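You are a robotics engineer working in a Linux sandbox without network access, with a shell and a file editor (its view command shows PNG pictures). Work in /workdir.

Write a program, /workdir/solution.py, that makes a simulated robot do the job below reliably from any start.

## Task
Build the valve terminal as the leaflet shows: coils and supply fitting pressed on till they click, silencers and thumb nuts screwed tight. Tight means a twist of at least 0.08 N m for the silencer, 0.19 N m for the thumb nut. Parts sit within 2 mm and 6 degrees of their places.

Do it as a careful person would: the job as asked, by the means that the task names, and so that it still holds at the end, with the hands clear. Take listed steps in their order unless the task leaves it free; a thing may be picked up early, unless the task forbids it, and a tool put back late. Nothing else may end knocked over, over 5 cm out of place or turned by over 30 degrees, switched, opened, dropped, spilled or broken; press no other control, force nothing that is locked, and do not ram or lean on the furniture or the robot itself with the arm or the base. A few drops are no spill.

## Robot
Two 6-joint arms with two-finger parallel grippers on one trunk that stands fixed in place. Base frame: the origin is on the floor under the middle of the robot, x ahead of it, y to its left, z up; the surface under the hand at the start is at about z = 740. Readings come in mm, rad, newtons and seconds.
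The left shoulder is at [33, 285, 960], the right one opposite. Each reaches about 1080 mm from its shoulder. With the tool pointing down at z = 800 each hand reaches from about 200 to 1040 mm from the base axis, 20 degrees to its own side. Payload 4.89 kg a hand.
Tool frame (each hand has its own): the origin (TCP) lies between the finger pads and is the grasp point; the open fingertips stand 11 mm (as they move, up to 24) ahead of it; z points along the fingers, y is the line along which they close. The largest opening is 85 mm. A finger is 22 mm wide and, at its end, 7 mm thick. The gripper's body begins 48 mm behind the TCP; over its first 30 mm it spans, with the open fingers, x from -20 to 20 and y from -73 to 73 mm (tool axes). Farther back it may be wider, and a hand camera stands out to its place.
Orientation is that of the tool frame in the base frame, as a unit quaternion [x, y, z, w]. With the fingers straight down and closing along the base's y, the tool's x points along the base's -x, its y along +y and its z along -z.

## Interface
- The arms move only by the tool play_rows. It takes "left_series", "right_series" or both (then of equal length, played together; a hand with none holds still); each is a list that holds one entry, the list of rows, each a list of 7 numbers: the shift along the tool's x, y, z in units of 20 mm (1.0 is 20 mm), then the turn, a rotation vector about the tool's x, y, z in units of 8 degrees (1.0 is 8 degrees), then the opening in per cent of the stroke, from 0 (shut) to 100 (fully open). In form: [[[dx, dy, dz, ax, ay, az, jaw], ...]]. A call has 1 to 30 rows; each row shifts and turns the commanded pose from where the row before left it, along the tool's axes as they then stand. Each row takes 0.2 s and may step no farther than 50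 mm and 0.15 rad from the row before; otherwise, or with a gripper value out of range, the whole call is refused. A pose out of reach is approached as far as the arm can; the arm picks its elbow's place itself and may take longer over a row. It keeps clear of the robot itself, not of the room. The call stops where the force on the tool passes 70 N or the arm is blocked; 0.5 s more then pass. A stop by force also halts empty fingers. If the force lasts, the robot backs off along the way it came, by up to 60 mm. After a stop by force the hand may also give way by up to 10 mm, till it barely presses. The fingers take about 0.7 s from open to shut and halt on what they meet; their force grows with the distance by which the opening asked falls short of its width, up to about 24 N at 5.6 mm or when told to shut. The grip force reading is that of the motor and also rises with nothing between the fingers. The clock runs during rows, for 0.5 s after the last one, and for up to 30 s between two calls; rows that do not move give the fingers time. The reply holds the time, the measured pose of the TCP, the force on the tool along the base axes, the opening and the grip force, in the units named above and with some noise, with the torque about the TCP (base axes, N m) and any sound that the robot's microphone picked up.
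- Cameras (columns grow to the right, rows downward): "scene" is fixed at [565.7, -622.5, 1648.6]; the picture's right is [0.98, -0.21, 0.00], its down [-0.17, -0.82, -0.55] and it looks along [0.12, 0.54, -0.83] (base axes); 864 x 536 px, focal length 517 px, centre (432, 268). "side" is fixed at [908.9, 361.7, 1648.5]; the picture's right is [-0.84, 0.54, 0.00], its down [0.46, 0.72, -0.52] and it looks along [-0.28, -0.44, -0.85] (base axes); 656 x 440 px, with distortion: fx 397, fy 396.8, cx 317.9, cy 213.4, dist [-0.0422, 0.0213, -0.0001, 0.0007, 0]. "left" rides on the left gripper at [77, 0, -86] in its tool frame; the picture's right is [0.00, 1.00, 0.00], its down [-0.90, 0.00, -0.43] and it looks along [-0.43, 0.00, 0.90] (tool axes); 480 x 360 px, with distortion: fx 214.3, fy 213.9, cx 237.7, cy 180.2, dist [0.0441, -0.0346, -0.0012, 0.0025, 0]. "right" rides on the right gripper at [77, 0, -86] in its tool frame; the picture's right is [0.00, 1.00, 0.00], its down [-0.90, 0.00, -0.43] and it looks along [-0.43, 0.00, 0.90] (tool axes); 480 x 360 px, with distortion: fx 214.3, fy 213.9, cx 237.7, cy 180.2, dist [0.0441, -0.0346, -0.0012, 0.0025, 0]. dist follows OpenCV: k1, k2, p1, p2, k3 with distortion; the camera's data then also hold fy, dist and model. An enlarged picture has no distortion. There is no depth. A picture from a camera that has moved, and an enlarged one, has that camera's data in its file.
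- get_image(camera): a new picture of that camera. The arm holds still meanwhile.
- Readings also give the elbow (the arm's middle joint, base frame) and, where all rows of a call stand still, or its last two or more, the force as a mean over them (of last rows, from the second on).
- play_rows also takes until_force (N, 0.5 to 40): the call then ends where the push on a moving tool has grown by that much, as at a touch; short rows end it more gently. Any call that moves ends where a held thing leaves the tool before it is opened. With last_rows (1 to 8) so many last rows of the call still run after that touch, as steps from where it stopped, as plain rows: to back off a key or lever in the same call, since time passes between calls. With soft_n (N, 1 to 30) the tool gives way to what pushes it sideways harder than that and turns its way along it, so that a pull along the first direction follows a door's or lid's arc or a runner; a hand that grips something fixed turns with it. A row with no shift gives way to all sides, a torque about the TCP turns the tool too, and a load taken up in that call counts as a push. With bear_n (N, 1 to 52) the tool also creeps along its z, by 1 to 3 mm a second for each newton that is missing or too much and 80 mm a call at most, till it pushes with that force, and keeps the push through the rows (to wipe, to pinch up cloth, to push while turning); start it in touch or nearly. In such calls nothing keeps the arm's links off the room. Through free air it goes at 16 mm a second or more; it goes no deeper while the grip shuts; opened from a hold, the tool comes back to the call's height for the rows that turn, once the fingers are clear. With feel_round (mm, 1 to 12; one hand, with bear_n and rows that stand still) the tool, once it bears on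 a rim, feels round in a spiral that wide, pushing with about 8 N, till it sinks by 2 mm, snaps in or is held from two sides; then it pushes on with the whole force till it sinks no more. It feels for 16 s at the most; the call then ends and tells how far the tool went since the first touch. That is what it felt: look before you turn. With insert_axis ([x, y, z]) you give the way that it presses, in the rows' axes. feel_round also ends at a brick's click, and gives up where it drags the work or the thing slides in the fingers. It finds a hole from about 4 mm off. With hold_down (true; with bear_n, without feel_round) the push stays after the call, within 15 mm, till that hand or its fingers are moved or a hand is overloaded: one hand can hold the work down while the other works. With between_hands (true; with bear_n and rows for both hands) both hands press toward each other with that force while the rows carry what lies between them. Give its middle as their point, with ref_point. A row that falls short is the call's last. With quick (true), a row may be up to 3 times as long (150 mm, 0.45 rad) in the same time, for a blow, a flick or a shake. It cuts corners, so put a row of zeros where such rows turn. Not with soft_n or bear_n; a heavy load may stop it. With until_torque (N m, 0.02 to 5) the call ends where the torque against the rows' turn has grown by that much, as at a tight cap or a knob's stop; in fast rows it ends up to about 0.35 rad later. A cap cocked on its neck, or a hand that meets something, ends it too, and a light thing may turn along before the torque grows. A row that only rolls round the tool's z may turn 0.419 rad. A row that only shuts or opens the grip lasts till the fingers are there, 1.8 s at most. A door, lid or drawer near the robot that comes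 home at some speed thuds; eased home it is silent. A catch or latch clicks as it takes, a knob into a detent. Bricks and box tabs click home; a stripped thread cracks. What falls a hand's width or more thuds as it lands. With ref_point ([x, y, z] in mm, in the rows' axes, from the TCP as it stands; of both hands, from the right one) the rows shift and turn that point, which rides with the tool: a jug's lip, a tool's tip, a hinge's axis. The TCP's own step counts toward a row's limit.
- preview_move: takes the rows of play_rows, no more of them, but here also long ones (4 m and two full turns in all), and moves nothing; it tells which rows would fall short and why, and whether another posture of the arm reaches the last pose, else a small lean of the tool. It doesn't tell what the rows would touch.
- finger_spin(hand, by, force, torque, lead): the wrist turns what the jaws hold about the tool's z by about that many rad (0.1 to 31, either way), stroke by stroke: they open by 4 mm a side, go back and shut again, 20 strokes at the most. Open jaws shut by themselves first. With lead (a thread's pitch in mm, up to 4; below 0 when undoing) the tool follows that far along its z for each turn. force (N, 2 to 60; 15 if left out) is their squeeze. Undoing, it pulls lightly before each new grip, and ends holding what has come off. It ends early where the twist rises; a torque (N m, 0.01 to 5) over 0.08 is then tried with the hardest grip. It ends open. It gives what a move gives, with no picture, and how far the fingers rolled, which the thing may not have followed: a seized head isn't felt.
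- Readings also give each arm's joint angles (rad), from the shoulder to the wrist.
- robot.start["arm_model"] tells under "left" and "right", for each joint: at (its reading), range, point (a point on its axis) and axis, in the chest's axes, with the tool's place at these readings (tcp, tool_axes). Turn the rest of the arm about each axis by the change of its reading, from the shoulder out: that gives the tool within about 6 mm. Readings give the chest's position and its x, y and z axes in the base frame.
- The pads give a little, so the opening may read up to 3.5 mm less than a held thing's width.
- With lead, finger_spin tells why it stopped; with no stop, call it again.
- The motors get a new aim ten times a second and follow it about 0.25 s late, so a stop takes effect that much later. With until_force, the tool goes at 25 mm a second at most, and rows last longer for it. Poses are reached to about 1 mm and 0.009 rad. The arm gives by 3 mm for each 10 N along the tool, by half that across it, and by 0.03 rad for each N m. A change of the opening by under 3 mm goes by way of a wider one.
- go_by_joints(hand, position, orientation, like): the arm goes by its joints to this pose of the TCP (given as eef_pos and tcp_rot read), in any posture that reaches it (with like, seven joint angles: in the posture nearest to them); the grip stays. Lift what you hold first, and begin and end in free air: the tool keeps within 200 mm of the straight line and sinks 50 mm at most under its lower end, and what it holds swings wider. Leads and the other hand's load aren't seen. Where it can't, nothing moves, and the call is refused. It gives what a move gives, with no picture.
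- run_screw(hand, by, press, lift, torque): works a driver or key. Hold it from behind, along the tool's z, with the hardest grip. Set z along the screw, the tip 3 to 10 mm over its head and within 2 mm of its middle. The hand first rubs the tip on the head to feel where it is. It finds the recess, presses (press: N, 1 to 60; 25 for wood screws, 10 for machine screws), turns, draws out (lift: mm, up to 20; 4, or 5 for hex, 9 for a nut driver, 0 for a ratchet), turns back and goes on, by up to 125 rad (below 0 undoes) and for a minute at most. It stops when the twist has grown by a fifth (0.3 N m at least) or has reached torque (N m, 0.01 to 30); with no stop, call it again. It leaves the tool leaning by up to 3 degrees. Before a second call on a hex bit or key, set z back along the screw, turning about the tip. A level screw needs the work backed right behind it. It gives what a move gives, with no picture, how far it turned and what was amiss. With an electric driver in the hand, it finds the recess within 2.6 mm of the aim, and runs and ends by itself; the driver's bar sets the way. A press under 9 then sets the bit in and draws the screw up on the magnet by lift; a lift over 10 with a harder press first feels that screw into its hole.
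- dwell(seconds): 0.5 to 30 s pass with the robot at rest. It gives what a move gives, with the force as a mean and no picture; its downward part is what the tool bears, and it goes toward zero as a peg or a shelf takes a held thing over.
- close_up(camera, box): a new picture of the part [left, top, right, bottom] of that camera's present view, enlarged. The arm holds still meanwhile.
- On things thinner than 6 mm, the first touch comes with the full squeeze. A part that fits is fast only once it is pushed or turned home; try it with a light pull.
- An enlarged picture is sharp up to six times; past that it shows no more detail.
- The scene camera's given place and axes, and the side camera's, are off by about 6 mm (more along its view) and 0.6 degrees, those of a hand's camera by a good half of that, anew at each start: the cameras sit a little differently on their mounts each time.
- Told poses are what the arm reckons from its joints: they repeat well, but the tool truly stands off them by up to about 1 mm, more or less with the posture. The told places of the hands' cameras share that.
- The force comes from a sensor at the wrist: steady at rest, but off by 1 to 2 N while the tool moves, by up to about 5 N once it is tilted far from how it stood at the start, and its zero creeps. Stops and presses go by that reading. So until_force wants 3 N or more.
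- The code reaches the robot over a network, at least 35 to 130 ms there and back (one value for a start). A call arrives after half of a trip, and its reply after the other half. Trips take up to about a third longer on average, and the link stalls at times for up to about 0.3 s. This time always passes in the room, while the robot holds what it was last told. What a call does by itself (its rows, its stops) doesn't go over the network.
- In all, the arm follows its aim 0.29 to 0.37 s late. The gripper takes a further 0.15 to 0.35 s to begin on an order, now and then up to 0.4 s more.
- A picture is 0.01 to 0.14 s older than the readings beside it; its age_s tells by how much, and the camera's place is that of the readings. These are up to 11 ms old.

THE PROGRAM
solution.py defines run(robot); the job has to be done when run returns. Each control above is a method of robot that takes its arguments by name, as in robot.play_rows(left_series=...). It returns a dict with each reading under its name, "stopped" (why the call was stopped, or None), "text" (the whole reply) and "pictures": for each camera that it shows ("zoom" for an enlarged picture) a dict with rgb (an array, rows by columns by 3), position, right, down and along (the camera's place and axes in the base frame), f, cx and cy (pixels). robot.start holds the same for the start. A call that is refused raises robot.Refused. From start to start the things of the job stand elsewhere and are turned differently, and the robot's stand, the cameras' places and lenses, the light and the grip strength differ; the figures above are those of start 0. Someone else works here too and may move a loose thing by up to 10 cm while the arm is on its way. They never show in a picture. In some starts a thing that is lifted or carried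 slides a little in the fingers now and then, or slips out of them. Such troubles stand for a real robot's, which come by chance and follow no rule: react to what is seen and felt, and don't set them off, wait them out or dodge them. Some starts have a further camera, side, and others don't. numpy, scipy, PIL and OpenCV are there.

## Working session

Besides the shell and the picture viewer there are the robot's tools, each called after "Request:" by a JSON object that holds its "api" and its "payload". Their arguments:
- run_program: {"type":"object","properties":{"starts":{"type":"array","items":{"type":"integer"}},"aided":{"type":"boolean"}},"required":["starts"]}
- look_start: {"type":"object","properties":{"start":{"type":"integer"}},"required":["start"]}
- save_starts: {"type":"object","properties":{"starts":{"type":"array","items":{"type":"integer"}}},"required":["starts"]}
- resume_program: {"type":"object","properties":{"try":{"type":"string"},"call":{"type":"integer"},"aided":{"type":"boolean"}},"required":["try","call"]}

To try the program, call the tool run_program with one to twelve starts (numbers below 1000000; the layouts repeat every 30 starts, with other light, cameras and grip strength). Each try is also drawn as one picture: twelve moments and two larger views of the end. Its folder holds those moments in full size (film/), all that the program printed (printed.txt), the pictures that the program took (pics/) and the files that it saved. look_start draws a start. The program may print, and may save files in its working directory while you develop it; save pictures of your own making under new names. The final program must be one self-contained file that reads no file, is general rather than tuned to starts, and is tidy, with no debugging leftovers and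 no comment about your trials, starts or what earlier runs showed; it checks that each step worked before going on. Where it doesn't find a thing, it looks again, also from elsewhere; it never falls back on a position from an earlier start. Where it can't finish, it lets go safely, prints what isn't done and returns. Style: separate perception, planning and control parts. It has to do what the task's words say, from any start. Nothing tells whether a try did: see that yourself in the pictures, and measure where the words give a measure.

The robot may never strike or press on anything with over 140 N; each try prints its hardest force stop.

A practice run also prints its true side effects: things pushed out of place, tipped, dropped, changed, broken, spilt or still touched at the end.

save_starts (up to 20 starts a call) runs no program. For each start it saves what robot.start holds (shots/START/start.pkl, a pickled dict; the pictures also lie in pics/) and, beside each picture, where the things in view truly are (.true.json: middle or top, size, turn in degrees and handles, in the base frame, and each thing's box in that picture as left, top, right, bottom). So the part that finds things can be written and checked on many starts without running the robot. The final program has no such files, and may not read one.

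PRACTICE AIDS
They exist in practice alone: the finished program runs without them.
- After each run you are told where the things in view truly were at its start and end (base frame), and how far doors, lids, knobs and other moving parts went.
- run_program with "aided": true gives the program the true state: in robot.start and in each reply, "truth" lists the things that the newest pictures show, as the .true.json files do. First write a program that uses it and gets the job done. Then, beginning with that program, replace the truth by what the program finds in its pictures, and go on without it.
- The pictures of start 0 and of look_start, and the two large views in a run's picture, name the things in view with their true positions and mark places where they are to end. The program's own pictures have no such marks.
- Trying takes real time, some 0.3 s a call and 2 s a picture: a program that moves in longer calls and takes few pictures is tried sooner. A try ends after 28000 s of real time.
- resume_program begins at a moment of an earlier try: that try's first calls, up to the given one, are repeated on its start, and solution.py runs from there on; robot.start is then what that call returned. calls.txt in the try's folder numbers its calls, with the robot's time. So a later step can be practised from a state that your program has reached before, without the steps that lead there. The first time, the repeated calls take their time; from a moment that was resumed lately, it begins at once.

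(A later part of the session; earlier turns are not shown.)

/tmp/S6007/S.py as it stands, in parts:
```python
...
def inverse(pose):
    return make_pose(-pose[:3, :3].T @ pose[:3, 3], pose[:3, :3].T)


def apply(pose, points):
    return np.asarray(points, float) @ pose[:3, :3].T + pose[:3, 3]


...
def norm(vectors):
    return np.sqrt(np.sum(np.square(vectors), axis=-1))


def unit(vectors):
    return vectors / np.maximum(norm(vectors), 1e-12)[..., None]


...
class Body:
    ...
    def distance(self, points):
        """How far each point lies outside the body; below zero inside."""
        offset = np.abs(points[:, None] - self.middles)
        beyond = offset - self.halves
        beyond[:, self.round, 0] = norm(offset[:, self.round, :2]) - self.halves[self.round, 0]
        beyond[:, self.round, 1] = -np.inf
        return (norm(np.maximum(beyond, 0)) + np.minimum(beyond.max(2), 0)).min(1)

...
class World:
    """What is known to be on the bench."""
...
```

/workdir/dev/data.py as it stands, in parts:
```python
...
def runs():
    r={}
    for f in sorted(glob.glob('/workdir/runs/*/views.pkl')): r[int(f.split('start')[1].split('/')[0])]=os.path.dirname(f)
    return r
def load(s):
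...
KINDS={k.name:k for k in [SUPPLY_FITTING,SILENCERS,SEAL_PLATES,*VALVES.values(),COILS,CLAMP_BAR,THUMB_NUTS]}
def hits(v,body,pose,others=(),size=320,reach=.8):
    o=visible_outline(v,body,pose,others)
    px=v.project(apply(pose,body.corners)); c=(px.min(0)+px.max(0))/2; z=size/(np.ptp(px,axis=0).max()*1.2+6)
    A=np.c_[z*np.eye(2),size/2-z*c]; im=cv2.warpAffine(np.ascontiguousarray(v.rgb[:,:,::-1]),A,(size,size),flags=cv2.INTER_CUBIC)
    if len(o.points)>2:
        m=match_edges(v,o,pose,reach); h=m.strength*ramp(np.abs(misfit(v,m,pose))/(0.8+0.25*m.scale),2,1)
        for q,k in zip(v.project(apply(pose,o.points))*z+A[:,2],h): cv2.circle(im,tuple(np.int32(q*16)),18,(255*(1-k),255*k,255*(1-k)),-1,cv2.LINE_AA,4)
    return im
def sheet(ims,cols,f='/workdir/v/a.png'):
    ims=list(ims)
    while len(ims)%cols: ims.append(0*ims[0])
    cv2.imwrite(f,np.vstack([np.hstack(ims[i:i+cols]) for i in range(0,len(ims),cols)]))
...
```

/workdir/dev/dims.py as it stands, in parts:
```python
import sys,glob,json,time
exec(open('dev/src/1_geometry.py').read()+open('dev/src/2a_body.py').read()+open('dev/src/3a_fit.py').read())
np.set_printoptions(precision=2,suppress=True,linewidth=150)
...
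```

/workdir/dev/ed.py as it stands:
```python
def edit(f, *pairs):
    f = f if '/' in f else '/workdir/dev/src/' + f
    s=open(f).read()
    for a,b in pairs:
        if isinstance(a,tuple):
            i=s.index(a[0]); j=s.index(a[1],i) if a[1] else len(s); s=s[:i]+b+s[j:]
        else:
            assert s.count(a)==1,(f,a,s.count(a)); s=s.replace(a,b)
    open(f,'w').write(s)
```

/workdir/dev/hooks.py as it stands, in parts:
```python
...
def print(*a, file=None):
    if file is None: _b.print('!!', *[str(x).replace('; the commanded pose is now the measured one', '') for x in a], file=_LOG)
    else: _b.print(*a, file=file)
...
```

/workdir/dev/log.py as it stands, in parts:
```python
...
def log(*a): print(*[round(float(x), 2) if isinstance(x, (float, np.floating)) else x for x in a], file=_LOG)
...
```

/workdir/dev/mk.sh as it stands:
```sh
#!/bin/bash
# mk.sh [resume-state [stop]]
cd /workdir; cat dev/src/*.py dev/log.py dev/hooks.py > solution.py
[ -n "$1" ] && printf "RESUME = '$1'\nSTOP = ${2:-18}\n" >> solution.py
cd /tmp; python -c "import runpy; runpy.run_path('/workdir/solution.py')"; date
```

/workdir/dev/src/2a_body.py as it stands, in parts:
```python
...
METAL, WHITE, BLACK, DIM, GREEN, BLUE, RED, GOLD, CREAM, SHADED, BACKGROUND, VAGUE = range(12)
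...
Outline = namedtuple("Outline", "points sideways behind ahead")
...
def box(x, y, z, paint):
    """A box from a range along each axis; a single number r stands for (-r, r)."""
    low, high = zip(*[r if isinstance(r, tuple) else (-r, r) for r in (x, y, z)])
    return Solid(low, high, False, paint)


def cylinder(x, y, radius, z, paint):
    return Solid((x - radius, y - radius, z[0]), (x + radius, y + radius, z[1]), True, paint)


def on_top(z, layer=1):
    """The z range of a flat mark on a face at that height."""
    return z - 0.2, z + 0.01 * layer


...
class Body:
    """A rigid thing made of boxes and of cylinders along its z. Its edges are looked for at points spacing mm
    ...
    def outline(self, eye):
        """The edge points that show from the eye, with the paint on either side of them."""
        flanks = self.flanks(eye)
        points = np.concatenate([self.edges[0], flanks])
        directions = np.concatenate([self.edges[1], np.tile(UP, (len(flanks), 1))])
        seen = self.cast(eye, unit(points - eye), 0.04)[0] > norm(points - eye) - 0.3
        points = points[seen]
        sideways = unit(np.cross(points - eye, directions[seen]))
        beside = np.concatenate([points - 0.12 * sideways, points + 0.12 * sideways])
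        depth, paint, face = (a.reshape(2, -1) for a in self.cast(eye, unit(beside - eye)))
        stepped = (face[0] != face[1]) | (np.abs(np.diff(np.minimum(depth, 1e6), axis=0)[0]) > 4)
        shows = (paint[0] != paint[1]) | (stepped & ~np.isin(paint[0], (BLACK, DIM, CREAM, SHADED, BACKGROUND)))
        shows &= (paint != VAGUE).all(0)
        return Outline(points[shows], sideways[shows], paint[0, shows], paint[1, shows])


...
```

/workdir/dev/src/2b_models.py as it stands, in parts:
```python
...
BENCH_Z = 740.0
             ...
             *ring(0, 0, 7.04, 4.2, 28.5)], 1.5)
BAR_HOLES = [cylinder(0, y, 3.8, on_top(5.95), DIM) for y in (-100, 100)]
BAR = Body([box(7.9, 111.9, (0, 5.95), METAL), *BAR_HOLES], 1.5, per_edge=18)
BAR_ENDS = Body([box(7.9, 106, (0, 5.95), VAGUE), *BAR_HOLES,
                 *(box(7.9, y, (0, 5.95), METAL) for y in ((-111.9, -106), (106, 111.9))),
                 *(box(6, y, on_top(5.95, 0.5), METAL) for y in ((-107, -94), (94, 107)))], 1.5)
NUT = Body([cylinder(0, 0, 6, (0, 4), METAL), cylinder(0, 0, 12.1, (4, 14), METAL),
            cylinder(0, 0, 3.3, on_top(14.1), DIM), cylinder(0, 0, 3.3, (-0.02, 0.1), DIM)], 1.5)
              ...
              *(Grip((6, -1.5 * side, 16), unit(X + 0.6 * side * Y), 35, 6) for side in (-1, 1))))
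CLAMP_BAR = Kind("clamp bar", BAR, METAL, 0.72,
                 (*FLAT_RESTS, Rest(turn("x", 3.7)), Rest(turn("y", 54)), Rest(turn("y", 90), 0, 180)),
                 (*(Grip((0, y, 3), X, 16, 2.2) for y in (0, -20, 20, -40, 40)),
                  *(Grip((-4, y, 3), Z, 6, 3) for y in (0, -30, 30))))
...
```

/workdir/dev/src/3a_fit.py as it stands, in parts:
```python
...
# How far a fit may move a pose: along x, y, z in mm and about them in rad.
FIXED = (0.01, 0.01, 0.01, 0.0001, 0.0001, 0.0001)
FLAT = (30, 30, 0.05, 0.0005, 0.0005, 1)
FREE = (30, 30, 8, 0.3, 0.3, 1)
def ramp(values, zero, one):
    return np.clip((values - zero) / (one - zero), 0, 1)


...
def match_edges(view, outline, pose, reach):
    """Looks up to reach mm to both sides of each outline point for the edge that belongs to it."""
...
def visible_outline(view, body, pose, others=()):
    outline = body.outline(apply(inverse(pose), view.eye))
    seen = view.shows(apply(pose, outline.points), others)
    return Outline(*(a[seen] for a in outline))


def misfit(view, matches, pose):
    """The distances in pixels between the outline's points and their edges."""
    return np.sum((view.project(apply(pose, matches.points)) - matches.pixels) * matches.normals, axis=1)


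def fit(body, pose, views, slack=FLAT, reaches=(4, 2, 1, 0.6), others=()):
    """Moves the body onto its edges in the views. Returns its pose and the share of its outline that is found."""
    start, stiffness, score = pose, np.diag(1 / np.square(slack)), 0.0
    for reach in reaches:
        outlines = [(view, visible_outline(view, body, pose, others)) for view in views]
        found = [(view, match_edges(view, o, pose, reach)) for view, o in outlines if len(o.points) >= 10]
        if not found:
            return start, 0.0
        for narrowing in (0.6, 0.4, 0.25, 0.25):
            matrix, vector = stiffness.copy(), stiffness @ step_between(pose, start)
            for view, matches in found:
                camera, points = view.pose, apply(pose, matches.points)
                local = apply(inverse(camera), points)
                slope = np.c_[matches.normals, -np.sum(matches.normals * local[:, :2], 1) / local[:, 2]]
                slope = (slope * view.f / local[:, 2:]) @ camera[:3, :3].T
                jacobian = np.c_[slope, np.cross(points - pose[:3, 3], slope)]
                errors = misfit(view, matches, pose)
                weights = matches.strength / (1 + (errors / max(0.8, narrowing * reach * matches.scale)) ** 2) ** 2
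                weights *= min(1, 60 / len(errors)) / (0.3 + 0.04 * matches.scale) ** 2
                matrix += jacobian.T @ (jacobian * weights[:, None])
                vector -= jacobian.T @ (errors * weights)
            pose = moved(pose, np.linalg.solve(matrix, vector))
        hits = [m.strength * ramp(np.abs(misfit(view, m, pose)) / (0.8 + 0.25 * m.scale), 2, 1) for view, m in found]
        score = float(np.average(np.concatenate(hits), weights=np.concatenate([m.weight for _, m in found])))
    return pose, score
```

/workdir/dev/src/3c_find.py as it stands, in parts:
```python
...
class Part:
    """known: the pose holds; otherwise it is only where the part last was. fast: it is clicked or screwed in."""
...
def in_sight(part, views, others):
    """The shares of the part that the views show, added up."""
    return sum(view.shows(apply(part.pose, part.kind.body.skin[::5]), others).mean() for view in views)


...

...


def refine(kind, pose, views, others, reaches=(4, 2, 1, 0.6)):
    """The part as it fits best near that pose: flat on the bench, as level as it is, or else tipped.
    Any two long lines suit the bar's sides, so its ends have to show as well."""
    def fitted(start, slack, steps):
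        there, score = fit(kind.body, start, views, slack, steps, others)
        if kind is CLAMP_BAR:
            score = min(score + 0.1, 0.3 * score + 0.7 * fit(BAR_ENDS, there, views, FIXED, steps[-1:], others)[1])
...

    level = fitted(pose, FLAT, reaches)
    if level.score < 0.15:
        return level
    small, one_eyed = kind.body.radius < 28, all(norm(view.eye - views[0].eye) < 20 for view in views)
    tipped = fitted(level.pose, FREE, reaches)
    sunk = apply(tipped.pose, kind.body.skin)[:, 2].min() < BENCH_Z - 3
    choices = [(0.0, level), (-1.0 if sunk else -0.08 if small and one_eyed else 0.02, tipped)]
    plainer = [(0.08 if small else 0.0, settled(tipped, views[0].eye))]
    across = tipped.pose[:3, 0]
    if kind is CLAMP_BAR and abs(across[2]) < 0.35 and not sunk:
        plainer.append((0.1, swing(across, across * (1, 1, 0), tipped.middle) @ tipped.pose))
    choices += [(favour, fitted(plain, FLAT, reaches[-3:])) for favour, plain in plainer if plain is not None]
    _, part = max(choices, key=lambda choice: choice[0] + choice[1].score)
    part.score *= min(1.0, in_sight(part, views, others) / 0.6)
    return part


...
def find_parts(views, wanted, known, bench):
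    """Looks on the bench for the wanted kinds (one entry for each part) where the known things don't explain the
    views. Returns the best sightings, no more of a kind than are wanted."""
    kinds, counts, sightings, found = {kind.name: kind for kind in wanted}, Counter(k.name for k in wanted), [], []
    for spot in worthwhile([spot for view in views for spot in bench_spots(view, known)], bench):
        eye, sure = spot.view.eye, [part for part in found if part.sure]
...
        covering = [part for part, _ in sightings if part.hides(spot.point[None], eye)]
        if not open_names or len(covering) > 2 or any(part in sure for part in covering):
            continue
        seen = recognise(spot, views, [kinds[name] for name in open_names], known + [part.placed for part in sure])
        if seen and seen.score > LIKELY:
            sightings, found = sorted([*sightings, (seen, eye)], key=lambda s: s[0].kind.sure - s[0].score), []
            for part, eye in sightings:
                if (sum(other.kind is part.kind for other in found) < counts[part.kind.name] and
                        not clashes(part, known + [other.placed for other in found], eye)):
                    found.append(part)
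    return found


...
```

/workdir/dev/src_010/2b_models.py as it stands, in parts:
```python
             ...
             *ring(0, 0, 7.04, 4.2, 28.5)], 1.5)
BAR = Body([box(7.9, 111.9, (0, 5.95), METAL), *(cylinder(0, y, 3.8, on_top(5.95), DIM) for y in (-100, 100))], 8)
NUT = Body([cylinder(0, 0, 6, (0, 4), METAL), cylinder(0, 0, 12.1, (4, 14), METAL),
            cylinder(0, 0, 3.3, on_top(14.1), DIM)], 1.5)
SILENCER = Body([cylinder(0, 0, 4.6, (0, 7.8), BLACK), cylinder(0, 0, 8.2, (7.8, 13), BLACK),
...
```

```bash
cd /workdir/dev; grep -c "def fitted" src/3c_find.py; python - <<'E'
from ed import edit
edit('3c_find.py',
("def refine(", '''def floats(body, pose, things):
    """From 0 for a body that touches the bench or one of the things to 1 for one that plainly hangs in the air."""
    skin, middle = apply(pose, body.skin), apply(pose, body.middle)
    gap = skin[:, 2].min() - BENCH_Z
    for other, at in things:
        if gap > 3 and norm(apply(at, other.middle) - middle) < other.radius + body.radius:
            gap = min(gap, other.distance(apply(inverse(at), skin)).min())
    return ramp(gap, 3, 7)


def refine('''),
("        return Part(kind, there, score)\n", "        return Part(kind, there, score * (1 - 0.2 * floats(kind.body, there, others)))\n"),
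("        open_names = counts - Counter(part.kind.name for part in found if part.score > part.kind.sure + 0.08)\n",
 "        margin = 0.08 if spot.size > 6 else 0.0\n        open_names = counts - Counter(part.kind.name for part in found if part.score > part.kind.sure + margin)\n"))
E
./mk.sh; export OMP_NUM_THREADS=1 OPENBLAS_NUM_THREADS=1; (timeout 330 python -u tfind.py 48 > /tmp/a.txt 2>&1 &  timeout 330 python -u tfind.py 7 43 52 > /tmp/b.txt 2>&1; wait); cat /tmp/a.txt /tmp/b.txt | sed 's/leaflet.*; //' | cut -c1-150
```

```text
1
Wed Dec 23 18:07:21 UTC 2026
48 parts 18 219s seeds 171 min score 0.52
   MISS clamp bar [572.0, -81.0, 748.0] 51 281.3
    clamp bar [838.   9. 752.] tilt 66 score 0.75
    silencer [ 646. -175.  748.] tilt 90 score 0.52
7 parts 18 90s seeds 69 min score 0.65
   MISS seal plate [521.0, 98.0, 752.0] 18 3.3
   MISS clamp bar [542.0, -135.0, 743.0] 0 3.5
    supply fitting [ 480. -219.  747.] tilt 90 score 0.65
    clamp bar [ 544. -137.  741.] tilt 0 score 0.78
43 parts 18 38s seeds 72 min score 0.58
   MISS seal plate [695.0, 241.0, 744.0] 3 7.9
    clamp bar [605. -18. 742.] tilt 0 score 0.93
    gold valve [830. 232. 760.] tilt 1 score 0.58
52 parts 18 44s seeds 108 min score 0.55
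    clamp bar [644. -98. 741.] tilt 0 score 0.87
    supply fitting [ 625. -456.  753.] tilt 0 score 0.55
```

```bash
cd /workdir/dev; python - <<'E'
from ed import edit
edit('2a_body.py',
("        shows &= (paint != VAGUE).all(0)\n", "        grazed = (paint == DIM).any(0) & (np.abs(unit(points - eye)[:, 2]) < 0.3)\n        shows &= (paint != VAGUE).all(0) & ~grazed\n"))
edit('2b_models.py',
(("BAR_ENDS = Body(", "NUT = Body("), '''BAR_ENDS = Body([box(7.9, 109, (0, 5.95), VAGUE), *BAR_HOLES,
                 *(box(7.9, y, (0, 5.95), METAL) for y in ((-111.9, -109), (109, 111.9))),
                 *(box(6, y, on_top(5.95, 0.5), METAL) for y in ((-106, -94), (94, 106)))], 1.5)
'''))
E
export OMP_NUM_THREADS=1 OPENBLAS_NUM_THREADS=1; (timeout 400 python -u tfind.py 48 > /tmp/a.txt 2>&1 &  timeout 330 python -u tfind.py 7 14 47 56 57 > /tmp/b.txt 2>&1; wait); cat /tmp/a.txt /tmp/b.txt | sed 's/leaflet.*; //' | cut -c1-150; ./mk.sh
```

```text
48 parts 18 155s seeds 172 min score 0.52
   MISS clamp bar [572.0, -81.0, 748.0] 51 270.1
    clamp bar [832. -10. 765.] tilt 66 score 0.78
    silencer [ 646. -175.  748.] tilt 90 score 0.52
7 parts 18 22s seeds 69 min score 0.65
   MISS seal plate [521.0, 98.0, 752.0] 18 3.3
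   MISS clamp bar [542.0, -135.0, 743.0] 0 3.5
    clamp bar [ 544. -137.  741.] tilt 0 score 0.80
    supply fitting [ 480. -219.  747.] tilt 90 score 0.65
14 parts 18 19s seeds 23 min score 0.65
    clamp bar [ 737. -104.  743.] tilt 0 score 0.90
47 parts 18 16s seeds 18 min score 0.70
    clamp bar [657. 108. 753.] tilt 0 score 0.89
56 parts 18 19s seeds 20 min score 0.67
   MISS clamp bar [680.0, 59.0, 754.0] 0 4.6
    clamp bar [680.  61. 750.] tilt 1 score 0.95
    supply fitting [742. -34. 747.] tilt 90 score 0.67
57 parts 18 12s seeds 20 min score 0.66
   MISS clamp bar [714.0, -18.0, 750.0] 3 9.4
    clamp bar [716. -20. 741.] tilt 0 score 0.93
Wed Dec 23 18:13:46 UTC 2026
```

```bash
cd /workdir/dev; export OMP_NUM_THREADS=1 OPENBLAS_NUM_THREADS=1; cat > g5.py <<'E'
from data import *
V,M=load(48); M=M['right']; L,F=pickle.load(open(runs()[48]+'/found.pkl','rb')); W=World(M,L)
views=[v for h,t_,v in V if t_=='survey']
P=[Part(KINDS[n],p,s) for n,p,s in F]; known=W.fixed+[p.placed for p in P if p.kind is not CLAMP_BAR]
r=[p for p in P if p.kind is CLAMP_BAR][0]; print(floats(BAR,r.pose,known))
ims=[]
for i,v in enumerate(views):
    if in_sight(r,[v],known)>.2:
        print(i,in_sight(r,[v],known),fit(BAR,r.pose,[v],FIXED,(.6,),known)[1],fit(BAR_ENDS,r.pose,[v],FIXED,(.6,),known)[1],len(visible_outline(v,BAR_ENDS,r.pose,known).points))
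        ims.append(hits(v,BAR,r.pose,known,size=420))
sheet(ims[:6],3)
E
timeout 200 python g5.py
```

```text
0.0
5 0.572463768115942 0.7206850049451292 0.7770897714042087 38
6 0.2318840579710145 0.6617105218008895 0.6945711945845778 32
7 1.0 0.6918523250372846 0.7171225329499458 66
12 0.572463768115942 0.7888378839543669 0.7152669251642686 43
14 1.0 0.7848985080664674 0.7735151257728452 90
15 0.2028985507246377 0.7966458229029911 0.8285445128867138 64
```

View /workdir/v/a.png

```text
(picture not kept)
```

```bash
cd /workdir/dev; python - <<'E'
from ed import edit
edit('2a_body.py',
("        grazed = (paint == DIM).any(0) & (np.abs(unit(points - eye)[:, 2]) < 0.3)\n        shows &= (paint != VAGUE).all(0) & ~grazed\n", "        shows &= (paint != VAGUE).all(0)\n"))
edit('2b_models.py',
(("BAR_HOLES = ", "NUT = Body("), '''BAR = Body([box(7.9, 111.9, (0, 5.95), METAL), *(cylinder(0, y, 3.8, on_top(5.95), DIM) for y in (-100, 100))],
           1.5, per_edge=18)
'''))
edit('3a_fit.py', ("FIXED = (0.01, 0.01, 0.01, 0.0001, 0.0001, 0.0001)\n", ""),
("def fit(body,", '''def on_edge(view, matches, pose):
    """From 0 to 1 for each of the outline's points: whether it lies on a clear edge."""
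    return matches.strength * ramp(np.abs(misfit(view, matches, pose)) / (0.8 + 0.25 * matches.scale), 2, 1)


def fit(body,'''),
("        hits = [m.strength * ramp(np.abs(misfit(view, m, pose)) / (0.8 + 0.25 * m.scale), 2, 1) for view, m in found]\n", "        hits = [on_edge(view, matches, pose) for view, matches in found]\n"))
edit('3c_find.py',
("def refine(", '''def ends_found(body, pose, views, others):
    """The share that is found of those edges that run across the body's y axis."""
    hits = [np.zeros(1)]
    for view in views:
        outline = visible_outline(view, body, pose, others)
        across = np.abs(outline.sideways[:, 1]) > 0.5
        if across.sum() > 2:
            hits.append(on_edge(view, match_edges(view, Outline(*(a[across] for a in outline)), pose, 1), pose))
    return np.concatenate(hits).mean()


def refine('''),
("            score = min(score + 0.1, 0.3 * score + 0.7 * fit(BAR_ENDS, there, views, FIXED, steps[-1:], others)[1])\n",
 "            score = (score + ends_found(BAR, there, views, others)) / 2\n"))
edit('2b_models.py', ('BAR, METAL, 0.72,', 'BAR, METAL, 0.65,'))
E
export OMP_NUM_THREADS=1 OPENBLAS_NUM_THREADS=1; (timeout 280 python -u tfind.py 48 > /tmp/a.txt 2>&1 &  timeout 280 python -u tfind.py 7 14 47 56 57 > /tmp/b.txt 2>&1; wait); cat /tmp/a.txt /tmp/b.txt | sed 's/leaflet.*; //' | cut -c1-150; ./mk.sh
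```

```text
48 parts 18 116s seeds 170 min score 0.52
   MISS clamp bar [572.0, -81.0, 748.0] 51 3.9
    clamp bar [569. -79. 750.] tilt 55 score 0.68
    silencer [ 646. -175.  748.] tilt 90 score 0.52
7 parts 18 21s seeds 69 min score 0.65
   MISS seal plate [521.0, 98.0, 752.0] 18 3.3
   MISS clamp bar [542.0, -135.0, 743.0] 0 3.5
    clamp bar [ 544. -137.  741.] tilt 0 score 0.80
    supply fitting [ 480. -219.  747.] tilt 90 score 0.65
14 parts 18 17s seeds 23 min score 0.65
    clamp bar [ 737. -104.  743.] tilt 0 score 0.89
47 parts 18 14s seeds 18 min score 0.70
    clamp bar [657. 108. 753.] tilt 0 score 0.90
56 parts 18 18s seeds 20 min score 0.67
   MISS clamp bar [680.0, 59.0, 754.0] 0 4.6
    clamp bar [680.  61. 750.] tilt 1 score 0.96
    supply fitting [742. -34. 747.] tilt 90 score 0.67
57 parts 18 12s seeds 20 min score 0.66
   MISS clamp bar [714.0, -18.0, 750.0] 3 9.4
    clamp bar [716. -20. 741.] tilt 0 score 0.93
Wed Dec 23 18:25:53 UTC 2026
```

Request:
{"api": "run_program", "payload": {"starts": [1,2,7,10,14,19,23,26], "aided": true}}

```text
start 1: the program ran to its end; ended at 1750 s after 542 calls; force stops 0; side effects: none; picture: runs/014_start1/film.png
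truly, at the start (base frame, mm): seal plate middle [583.0, 334.0, 742.0], turned -78.0 degrees; blue valve middle [640.0, -67.0, 760.0], turned 157.0 degrees; seal plate middle [596.0, 255.0, 753.0], turned -100.0 degrees; red valve middle [859.0, 272.0, 760.0], turned -114.0 degrees; seal plate middle [715.0, 198.0, 742.0], turned -72.0 degrees; gold valve middle [834.0, 12.0, 760.0], turned -10.0 degrees; seal plate middle [550.0, 143.0, 744.0], turned -91.0 degrees; blue valve middle [865.0, 180.0, 760.0], turned -121.0 degrees; clamp bar middle [560.0, -64.0, 750.0], turned -104.0 degrees; solenoid coil middle [840.0, -285.0, 754.0], turned 17.0 degrees; solenoid coil middle [540.0, -385.0, 754.0], turned 102.0 degrees; solenoid coil middle [656.0, -356.0, 754.0], turned 100.0 degrees; solenoid coil middle [838.0, -354.0, 754.0], turned -122.0 degrees; silencer middle [747.0, -316.0, 761.0], turned 171.0 degrees; thumb nut middle [826.0, -209.0, 747.0], turned 33.0 degrees; silencer middle [708.0, -297.0, 761.0], turned 121.0 degrees
truly, at the end (base frame, mm): seal plate middle [722.0, 1.0, 766.0], turned 90.0 degrees; blue valve middle [736.0, 1.0, 789.0], turned -90.0 degrees; seal plate middle [722.0, -74.0, 766.0], turned -90.0 degrees; red valve middle [737.0, -37.0, 789.0], turned -90.0 degrees; seal plate middle [722.0, -36.0, 766.0], turned -90.0 degrees; gold valve middle [737.0, -74.0, 789.0], turned -89.0 degrees; seal plate middle [722.0, -112.0, 766.0], turned -90.0 degrees; blue valve middle [736.0, -113.0, 789.0], turned -90.0 degrees; clamp bar middle [720.0, -55.0, 802.0], turned -90.0 degrees; solenoid coil middle [768.0, -113.0, 797.0], turned -90.0 degrees; solenoid coil middle [768.0, 1.0, 797.0], turned -90.0 degrees; solenoid coil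 middle [769.0, -37.0, 797.0], turned -90.0 degrees; solenoid coil middle [769.0, -73.0, 797.0], turned -89.0 degrees; silencer middle [750.0, -192.0, 785.0], turned -134.0 degrees; thumb nut middle [720.0, -155.0, 812.0], turned 35.0 degrees; silencer middle [750.0, 82.0, 785.0], turned 92.0 degrees

start 2: the program ran to its end; ended at 1400 s after 510 calls; force stops 0; side effects: none; picture: runs/014_start2/film.png
truly, at the start (base frame, mm): seal plate middle [679.0, 427.0, 742.0], turned -55.0 degrees; blue valve middle [664.0, 261.0, 760.0], turned -14.0 degrees; seal plate middle [737.0, 320.0, 742.0], turned -61.0 degrees; red valve middle [563.0, 503.0, 760.0], turned -86.0 degrees; seal plate middle [579.0, 333.0, 753.0], turned -89.0 degrees; gold valve middle [774.0, 385.0, 760.0], turned -104.0 degrees; seal plate middle [559.0, 261.0, 742.0], turned -97.0 degrees; blue valve middle [765.0, 507.0, 760.0], turned -55.0 degrees; clamp bar middle [583.0, 95.0, 754.0], turned -90.0 degrees; solenoid coil middle [829.0, 121.0, 754.0], turned 14.0 degrees; solenoid coil middle [881.0, -232.0, 754.0], turned -27.0 degrees; solenoid coil middle [767.0, -160.0, 754.0], turned -15.0 degrees; solenoid coil middle [818.0, -57.0, 754.0], turned -31.0 degrees; silencer middle [649.0, 121.0, 761.0], turned 10.0 degrees; thumb nut middle [675.0, -125.0, 747.0], turned 66.0 degrees; silencer middle [544.0, -3.0, 761.0], turned -119.0 degrees
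truly, at the end (base frame, mm): seal plate middle [722.0, 152.0, 766.0], turned -90.0 degrees; blue valve middle [737.0, 38.0, 789.0], turned -89.0 degrees; seal plate middle [722.0, 38.0, 766.0], turned 90.0 degrees; red valve middle [737.0, 114.0, 789.0], turned -89.0 degrees; seal plate middle [722.0, 76.0, 766.0], turned -89.0 degrees; gold valve middle [737.0, 76.0, 789.0], turned -89.0 degrees; seal plate middle [722.0, 114.0, 766.0], turned -90.0 degrees; blue valve middle [737.0, 152.0, 789.0], turned -90.0 degrees; clamp bar middle [720.0, 95.0, 802.0], turned -90.0 degrees; solenoid coil middle [769.0, 152.0, 797.0], turned -90.0 degrees; solenoid coil middle [769.0, 76.0, 797.0], turned -90.0 degrees; solenoid coil middle [769.0, 39.0, 797.0], turned -90.0 degrees; solenoid coil middle [769.0, 114.0, 797.0], turned -89.0 degrees; silencer middle [750.0, 232.0, 785.0], turned -50.0 degrees; thumb nut middle [720.0, 195.0, 812.0], turned 40.0 degrees; silencer middle [750.0, -42.0, 785.0], turned -121.0 degrees

start 7: the program ran to its end; ended at 1634 s after 692 calls; force stops 0; side effects: none; picture: runs/014_start7/film.png
truly, at the start (base frame, mm): seal plate middle [476.0, 258.0, 752.0], turned -84.0 degrees; blue valve middle [747.0, 192.0, 760.0], turned 78.0 degrees; seal plate middle [616.0, 100.0, 742.0], turned -95.0 degrees; red valve middle [604.0, 211.0, 760.0], turned -125.0 degrees; seal plate middle [489.0, 53.0, 742.0], turned -92.0 degrees; gold valve middle [419.0, -83.0, 760.0], turned 169.0 degrees; seal plate middle [521.0, 98.0, 752.0], turned -88.0 degrees; blue valve middle [659.0, 306.0, 760.0], turned 67.0 degrees; clamp bar middle [542.0, -135.0, 743.0], turned -86.0 degrees; solenoid coil middle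 [760.0, -408.0, 754.0], turned 95.0 degrees; solenoid coil middle [608.0, -416.0, 754.0], turned 64.0 degrees; solenoid coil middle [661.0, -408.0, 754.0], turned 20.0 degrees; solenoid coil middle [636.0, -480.0, 754.0], turned -100.0 degrees; silencer middle [516.0, -272.0, 761.0], turned 180.0 degrees; thumb nut middle [691.0, -148.0, 747.0], turned -118.0 degrees; silencer middle [426.0, -295.0, 761.0], turned 86.0 degrees
truly, at the end (base frame, mm): seal plate middle [622.0, -124.0, 766.0], turned -90.0 degrees; blue valve middle [637.0, -48.0, 789.0], turned -90.0 degrees; seal plate middle [622.0, -86.0, 766.0], turned -90.0 degrees; red valve middle [637.0, -86.0, 789.0], turned -91.0 degrees; seal plate middle [622.0, -48.0, 766.0], turned -90.0 degrees; gold valve middle [637.0, -124.0, 789.0], turned -91.0 degrees; seal plate middle [622.0, -162.0, 766.0], turned -90.0 degrees; blue valve middle [636.0, -162.0, 789.0], turned -91.0 degrees; clamp bar middle [619.0, -104.0, 802.0], turned -90.0 degrees; solenoid coil middle [669.0, -87.0, 797.0], turned -90.0 degrees; solenoid coil middle [669.0, -48.0, 797.0], turned -90.0 degrees; solenoid coil middle [669.0, -125.0, 797.0], turned -90.0 degrees; solenoid coil middle [668.0, -163.0, 797.0], turned -90.0 degrees; silencer middle [650.0, 32.0, 785.0], turned 134.0 degrees; thumb nut middle [620.0, -5.0, 812.0], turned 149.0 degrees; silencer middle [650.0, -242.0, 785.0], turned 70.0 degrees

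start 10: the program ran to its end; ended at 2796 s after 950 calls; force stops 1, the hardest at 70 N; side effects: none; picture: runs/014_start10/film.png
truly, at the start (base frame, mm): seal plate middle [548.0, 320.0, 749.0], turned -90.0 degrees; blue valve middle [760.0, 17.0, 760.0], turned -12.0 degrees; seal plate middle [556.0, 248.0, 753.0], turned -88.0 degrees; red valve middle [661.0, 264.0, 760.0], turned -142.0 degrees; seal plate middle [529.0, 181.0, 753.0], turned -90.0 degrees; gold valve middle [625.0, 143.0, 760.0], turned 173.0 degrees; seal plate middle [511.0, 116.0, 742.0], turned -99.0 degrees; blue valve middle [477.0, 305.0, 760.0], turned 177.0 degrees; clamp bar middle [505.0, -64.0, 750.0], turned -99.0 degrees; solenoid coil middle [563.0, -148.0, 754.0], turned 96.0 degrees; solenoid coil middle [829.0, -432.0, 754.0], turned -131.0 degrees; solenoid coil middle [727.0, -229.0, 754.0], turned 34.0 degrees; solenoid coil middle [790.0, -312.0, 754.0], turned 24.0 degrees; silencer middle [727.0, -362.0, 761.0], turned 89.0 degrees; thumb nut middle [638.0, -260.0, 747.0], turned 8.0 degrees; silencer middle [691.0, -334.0, 761.0], turned 82.0 degrees
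truly, at the end (base frame, mm): seal plate middle [672.0, -112.0, 766.0], turned 90.0 degrees; blue valve middle [687.0, 2.0, 789.0], turned -90.0 degrees; seal plate middle [672.0, 2.0, 766.0], turned -90.0 degrees; red valve middle [687.0, -36.0, 789.0], turned -90.0 degrees; seal plate middle [672.0, -74.0, 766.0], turned -90.0 degrees; gold valve middle [687.0, -74.0, 789.0], turned -91.0 degrees; seal plate middle [672.0, -36.0, 766.0], turned -90.0 degrees; blue valve middle [686.0, -112.0, 789.0], turned -90.0 degrees; clamp bar middle [669.0, -55.0, 802.0], turned -90.0 degrees; solenoid coil middle [719.0, 2.0, 797.0], turned -90.0 degrees; solenoid coil middle [719.0, -36.0, 797.0], turned -90.0 degrees; solenoid coil middle [719.0, -75.0, 797.0], turned -90.0 degrees; solenoid coil middle [718.0, -112.0, 797.0], turned -90.0 degrees; silencer middle [700.0, -192.0, 785.0], turned -104.0 degrees; thumb nut middle [670.0, -155.0, 812.0], turned 6.0 degrees; silencer middle [700.0, 82.0, 785.0], turned 16.0 degrees

start 14: the program ran to its end; ended at 1641 s after 548 calls; force stops 0; side effects: none; picture: runs/014_start14/film.png
truly, at the start (base frame, mm): seal plate middle [678.0, 373.0, 748.0], turned -89.0 degrees; blue valve middle [860.0, 240.0, 760.0], turned 127.0 degrees; seal plate middle [693.0, 315.0, 753.0], turned -94.0 degrees; red valve middle [860.0, 380.0, 760.0], turned -142.0 degrees; seal plate middle [697.0, 242.0, 753.0], turned -92.0 degrees; gold valve middle [957.0, 207.0, 760.0], turned -12.0 degrees; seal plate middle [704.0, 136.0, 742.0], turned -122.0 degrees; blue valve middle [774.0, 333.0, 760.0], turned -178.0 degrees; clamp bar middle [737.0, -104.0, 743.0], turned -94.0 degrees; solenoid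 coil middle [855.0, -349.0, 754.0], turned -95.0 degrees; solenoid coil middle [1051.0, -181.0, 754.0], turned -97.0 degrees; solenoid coil middle [837.0, -304.0, 754.0], turned -79.0 degrees; solenoid coil middle [669.0, -140.0, 754.0], turned 43.0 degrees; silencer middle [771.0, -281.0, 761.0], turned 166.0 degrees; thumb nut middle [857.0, -254.0, 747.0], turned 83.0 degrees; silencer middle [966.0, 17.0, 761.0], turned 21.0 degrees
truly, at the end (base frame, mm): seal plate middle [822.0, -62.0, 766.0], turned 90.0 degrees; blue valve middle [836.0, -62.0, 789.0], turned -89.0 degrees; seal plate middle [822.0, 52.0, 766.0], turned 90.0 degrees; red valve middle [837.0, 14.0, 789.0], turned -89.0 degrees; seal plate middle [822.0, 14.0, 766.0], turned -90.0 degrees; gold valve middle [836.0, -24.0, 789.0], turned -89.0 degrees; seal plate middle [822.0, -24.0, 766.0], turned -90.0 degrees; blue valve middle [837.0, 52.0, 789.0], turned -89.0 degrees; clamp bar middle [820.0, -4.0, 802.0], turned -90.0 degrees; solenoid coil middle [869.0, 15.0, 797.0], turned -90.0 degrees; solenoid coil middle [868.0, -61.0, 797.0], turned -90.0 degrees; solenoid coil middle [868.0, -23.0, 797.0], turned -90.0 degrees; solenoid coil middle [869.0, 53.0, 797.0], turned -89.0 degrees; silencer middle [850.0, -142.0, 785.0], turned 29.0 degrees; thumb nut middle [820.0, -105.0, 812.0], turned 78.0 degrees; silencer middle [850.0, 132.0, 785.0], turned 20.0 degrees

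start 19: the program ran to its end; ended at 1407 s after 475 calls; force stops 0; side effects: none; picture: runs/014_start19/film.png
truly, at the start (base frame, mm): seal plate middle [670.0, 422.0, 748.0], turned -81.0 degrees; blue valve middle [742.0, 119.0, 760.0], turned -157.0 degrees; seal plate middle [793.0, 349.0, 742.0], turned -87.0 degrees; red valve middle [800.0, 419.0, 760.0], turned -64.0 degrees; seal plate middle [672.0, 319.0, 751.0], turned -85.0 degrees; gold valve middle [874.0, 230.0, 760.0], turned -109.0 degrees; seal plate middle [695.0, 245.0, 753.0], turned -80.0 degrees; blue valve middle [964.0, 352.0, 760.0], turned -125.0 degrees; clamp bar middle [679.0, 30.0, 754.0], turned -92.0 degrees; solenoid coil middle [726.0, -327.0, 754.0], turned -16.0 degrees; solenoid coil middle [855.0, -309.0, 754.0], turned 175.0 degrees; solenoid coil middle [633.0, -80.0, 754.0], turned 119.0 degrees; solenoid coil middle [1031.0, -289.0, 754.0], turned 66.0 degrees; silencer middle [731.0, -82.0, 761.0], turned -116.0 degrees; thumb nut middle [875.0, -167.0, 747.0], turned -18.0 degrees; silencer middle [940.0, -219.0, 761.0], turned -63.0 degrees
truly, at the end (base frame, mm): seal plate middle [822.0, -12.0, 766.0], turned 90.0 degrees; blue valve middle [836.0, 102.0, 789.0], turned -91.0 degrees; seal plate middle [822.0, 63.0, 766.0], turned -90.0 degrees; red valve middle [837.0, 64.0, 789.0], turned -90.0 degrees; seal plate middle [822.0, 26.0, 766.0], turned -91.0 degrees; gold valve middle [836.0, 26.0, 789.0], turned -91.0 degrees; seal plate middle [822.0, 102.0, 766.0], turned -90.0 degrees; blue valve middle [836.0, -13.0, 789.0], turned -90.0 degrees; clamp bar middle [820.0, 44.0, 802.0], turned -90.0 degrees; solenoid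 coil middle [869.0, 64.0, 797.0], turned -89.0 degrees; solenoid coil middle [868.0, 25.0, 797.0], turned -90.0 degrees; solenoid coil middle [868.0, 101.0, 797.0], turned -90.0 degrees; solenoid coil middle [868.0, -13.0, 797.0], turned -90.0 degrees; silencer middle [850.0, 182.0, 785.0], turned -107.0 degrees; thumb nut middle [820.0, 145.0, 812.0], turned -22.0 degrees; silencer middle [850.0, -92.0, 785.0], turned -38.0 degrees

start 23: the program ran to its end; ended at 1858 s after 821 calls; force stops 0; side effects: none; picture: runs/014_start23/film.png
truly, at the start (base frame, mm): seal plate middle [832.0, 460.0, 742.0], turned -101.0 degrees; blue valve middle [640.0, 405.0, 760.0], turned -4.0 degrees; seal plate middle [793.0, 378.0, 742.0], turned -128.0 degrees; red valve middle [924.0, 256.0, 760.0], turned 152.0 degrees; seal plate middle [707.0, 237.0, 742.0], turned -97.0 degrees; gold valve middle [625.0, 225.0, 760.0], turned 161.0 degrees; seal plate middle [690.0, 302.0, 753.0], turned -88.0 degrees; blue valve middle [939.0, 56.0, 760.0], turned 7.0 degrees; clamp bar middle [748.0, 18.0, 743.0], turned -85.0 degrees; solenoid coil middle [1061.0, -159.0, 754.0], turned 151.0 degrees; solenoid coil middle [888.0, -26.0, 754.0], turned 76.0 degrees; solenoid coil middle [650.0, -142.0, 754.0], turned -15.0 degrees; solenoid coil middle [777.0, -181.0, 754.0], turned 22.0 degrees; silencer middle [852.0, -284.0, 761.0], turned 157.0 degrees; thumb nut middle [914.0, -127.0, 747.0], turned 27.0 degrees; silencer middle [726.0, -162.0, 761.0], turned 30.0 degrees
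truly, at the end (base frame, mm): seal plate middle [822.0, 38.0, 766.0], turned 90.0 degrees; blue valve middle [836.0, 152.0, 789.0], turned -89.0 degrees; seal plate middle [822.0, 152.0, 766.0], turned 90.0 degrees; red valve middle [836.0, 114.0, 789.0], turned -90.0 degrees; seal plate middle [822.0, 76.0, 766.0], turned -90.0 degrees; gold valve middle [836.0, 76.0, 789.0], turned -89.0 degrees; seal plate middle [822.0, 114.0, 766.0], turned -90.0 degrees; blue valve middle [836.0, 37.0, 789.0], turned -90.0 degrees; clamp bar middle [820.0, 94.0, 802.0], turned 90.0 degrees; solenoid coil middle [868.0, 37.0, 797.0], turned -90.0 degrees; solenoid coil middle [868.0, 114.0, 797.0], turned -90.0 degrees; solenoid coil middle [868.0, 152.0, 797.0], turned -89.0 degrees; solenoid coil middle [868.0, 77.0, 797.0], turned -89.0 degrees; silencer middle [850.0, -42.0, 785.0], turned 131.0 degrees; thumb nut middle [885.0, -7.0, 747.0], turned -14.0 degrees; silencer middle [850.0, 232.0, 785.0], turned 42.0 degrees

start 26: the program ran to its end; ended at 1471 s after 497 calls; force stops 0; side effects: none; picture: runs/014_start26/film.png
truly, at the start (base frame, mm): seal plate middle [696.0, 397.0, 753.0], turned -94.0 degrees; blue valve middle [956.0, 192.0, 760.0], turned 163.0 degrees; seal plate middle [647.0, 332.0, 742.0], turned -88.0 degrees; red valve middle [1004.0, 304.0, 760.0], turned -60.0 degrees; seal plate middle [698.0, 295.0, 753.0], turned -90.0 degrees; gold valve middle [822.0, 296.0, 760.0], turned 95.0 degrees; seal plate middle [699.0, 210.0, 742.0], turned -83.0 degrees; blue valve middle [800.0, 397.0, 760.0], turned -83.0 degrees; clamp bar middle [680.0, 59.0, 754.0], turned -91.0 degrees; solenoid coil middle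 [913.0, -327.0, 754.0], turned -169.0 degrees; solenoid coil middle [746.0, -66.0, 754.0], turned -149.0 degrees; solenoid coil middle [851.0, -200.0, 754.0], turned -56.0 degrees; solenoid coil middle [814.0, -308.0, 754.0], turned 69.0 degrees; silencer middle [724.0, -123.0, 761.0], turned -111.0 degrees; thumb nut middle [747.0, 69.0, 747.0], turned -119.0 degrees; silencer middle [732.0, -269.0, 761.0], turned 148.0 degrees
truly, at the end (base frame, mm): seal plate middle [822.0, 26.0, 766.0], turned -90.0 degrees; blue valve middle [836.0, -12.0, 789.0], turned -90.0 degrees; seal plate middle [822.0, -13.0, 766.0], turned -90.0 degrees; red valve middle [837.0, 64.0, 789.0], turned -90.0 degrees; seal plate middle [822.0, 102.0, 766.0], turned 90.0 degrees; gold valve middle [836.0, 26.0, 789.0], turned -89.0 degrees; seal plate middle [822.0, 64.0, 766.0], turned -90.0 degrees; blue valve middle [836.0, 102.0, 789.0], turned -91.0 degrees; clamp bar middle [820.0, 44.0, 802.0], turned -90.0 degrees; solenoid coil middle [868.0, -12.0, 797.0], turned -90.0 degrees; solenoid coil middle [868.0, 101.0, 797.0], turned -90.0 degrees; solenoid coil middle [869.0, 64.0, 797.0], turned -90.0 degrees; solenoid coil middle [868.0, 26.0, 797.0], turned -89.0 degrees; silencer middle [850.0, 182.0, 785.0], turned -75.0 degrees; thumb nut middle [820.0, 145.0, 812.0], turned -143.0 degrees; silencer middle [850.0, -92.0, 785.0], turned 169.0 degrees
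```

```bash
cd /workdir; cat > dev/sum.sh <<'E'
#!/bin/bash
# sum.sh NNN : troubles of each start of that run
for d in /workdir/runs/$1_start*; do echo "--- $(basename $d) $(grep == $d/log.txt | tail -1)"; awk '/^== call/{c=$3" b"$5} /^(!!|CRASH|survey)/{print c, $0}' $d/log.txt | sed 's/!! Trouble: //; s/hand didn.t get to its place (stopped in row [0-9]* ([a-z]* hand)//' | grep -v 'survey 18$' | cut -c1-150 | head -${2:-14}; done
E
chmod +x dev/sum.sh; dev/sum.sh 014 24
```

```text
--- 014_start1 == call 541 built 18 sim 1746s real 1277s cpu 91s
101 b2 the right : the held thing left the tool)
163 b3 the left : the held thing left the tool)
258 b7 the blue valve slipped out
258 b7 the left : the held thing left the tool)
541 b18 !! The valve terminal is built.
--- 014_start10 == call 949 built 14 sim 2792s real 2133s cpu 221s
139 b1 the silencer has slid too far in the fingers
190 b2 the silencer has slid too far in the fingers
215 b2 the silencer has slid too far in the fingers
241 b2 the silencer has slid too far in the fingers
265 b2 the silencer has slid too far in the fingers
291 b2 the silencer has slid too far in the fingers
314 b2 the silencer has slid too far in the fingers
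637 b15 no hand can get at the clamp bar
699 b17 the thumb nut didn't get tight
762 b16 the clamp bar isn't where it was
770 b16 the clamp bar isn't where it was
778 b16 the right : the force on the tool passed its limit at 70 N (the readings are from after the stop))
778 b16 the right : the held thing left the tool)
791 b16 the right : the held thing left the tool)
804 b16 the fingers missed the clamp bar
815 b16 the fingers missed the clamp bar
827 b16 the right : the held thing left the tool)
840 b16 the clamp bar isn't where it was
846 b16 the fingers missed the clamp bar
857 b15 no hand can get at the gold valve
857 b15 the fingers missed the clamp bar
872 b14 !! Giving up: a seal plate is nowhere to be seen
949 b14 !! Not done: seal plate, gold valve, clamp bar, thumb nut.
--- 014_start14 == call 547 built 18 sim 1636s real 1291s cpu 124s
390 b14 the coil slipped out
390 b14 the right : the held thing left the tool)
449 b16 the thumb nut slipped out
449 b16 the right : the held thing left the tool)
547 b18 !! The valve terminal is built.
--- 014_start19 == call 474 built 18 sim 1401s real 1096s cpu 106s
474 b18 !! The valve terminal is built.
--- 014_start2 == call 509 built 18 sim 1395s real 1055s cpu 83s
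57 b0 the supply fitting isn't in its place
224 b6 no hand can get at the seal plate
509 b18 !! The valve terminal is built.
--- 014_start23 == call 820 built 17 sim 1849s real 1481s cpu 176s
188 b6 the left : the held thing left the tool)
203 b6 the left : the held thing left the tool)
216 b6 the seal plate slipped out
249 b7 the clamp bar slipped out
249 b7 the left : the held thing left the tool)
298 b8 the red valve didn't go onto its seat
499 b9 the left : the held thing left the tool)
745 b17 the right : the held thing left the tool)
759 b17 no hand can get at the thumb nut
759 b17 no hand can get at the thumb nut
763 b17 no hand can get at the thumb nut
767 b17 no hand can get at the thumb nut
771 b17 no hand can get at the thumb nut
775 b17 no hand can get at the thumb nut
779 b17 no hand can get at the thumb nut
783 b17 no hand can get at the thumb nut
787 b17 no hand can get at the thumb nut
791 b17 no hand can get at the thumb nut
795 b17 no hand can get at the thumb nut
799 b17 no hand can get at the thumb nut
808 b17 no hand can get at the thumb nut
812 b17 no hand can get at the thumb nut
816 b17 no hand can get at the thumb nut
816 b17 !! Giving up: too many tries with the thumb nut have failed
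--- 014_start26 == call 496 built 18 sim 1466s real 1158s cpu 91s
 survey 17 supply fitting[820.  45. 753.]t0s0.00
250 b7 the left : the held thing left the tool)
496 b18 !! The valve terminal is built.
--- 014_start7 == call 691 built 18 sim 1631s real 1228s cpu 92s
691 b18 !! The valve terminal is built.
```

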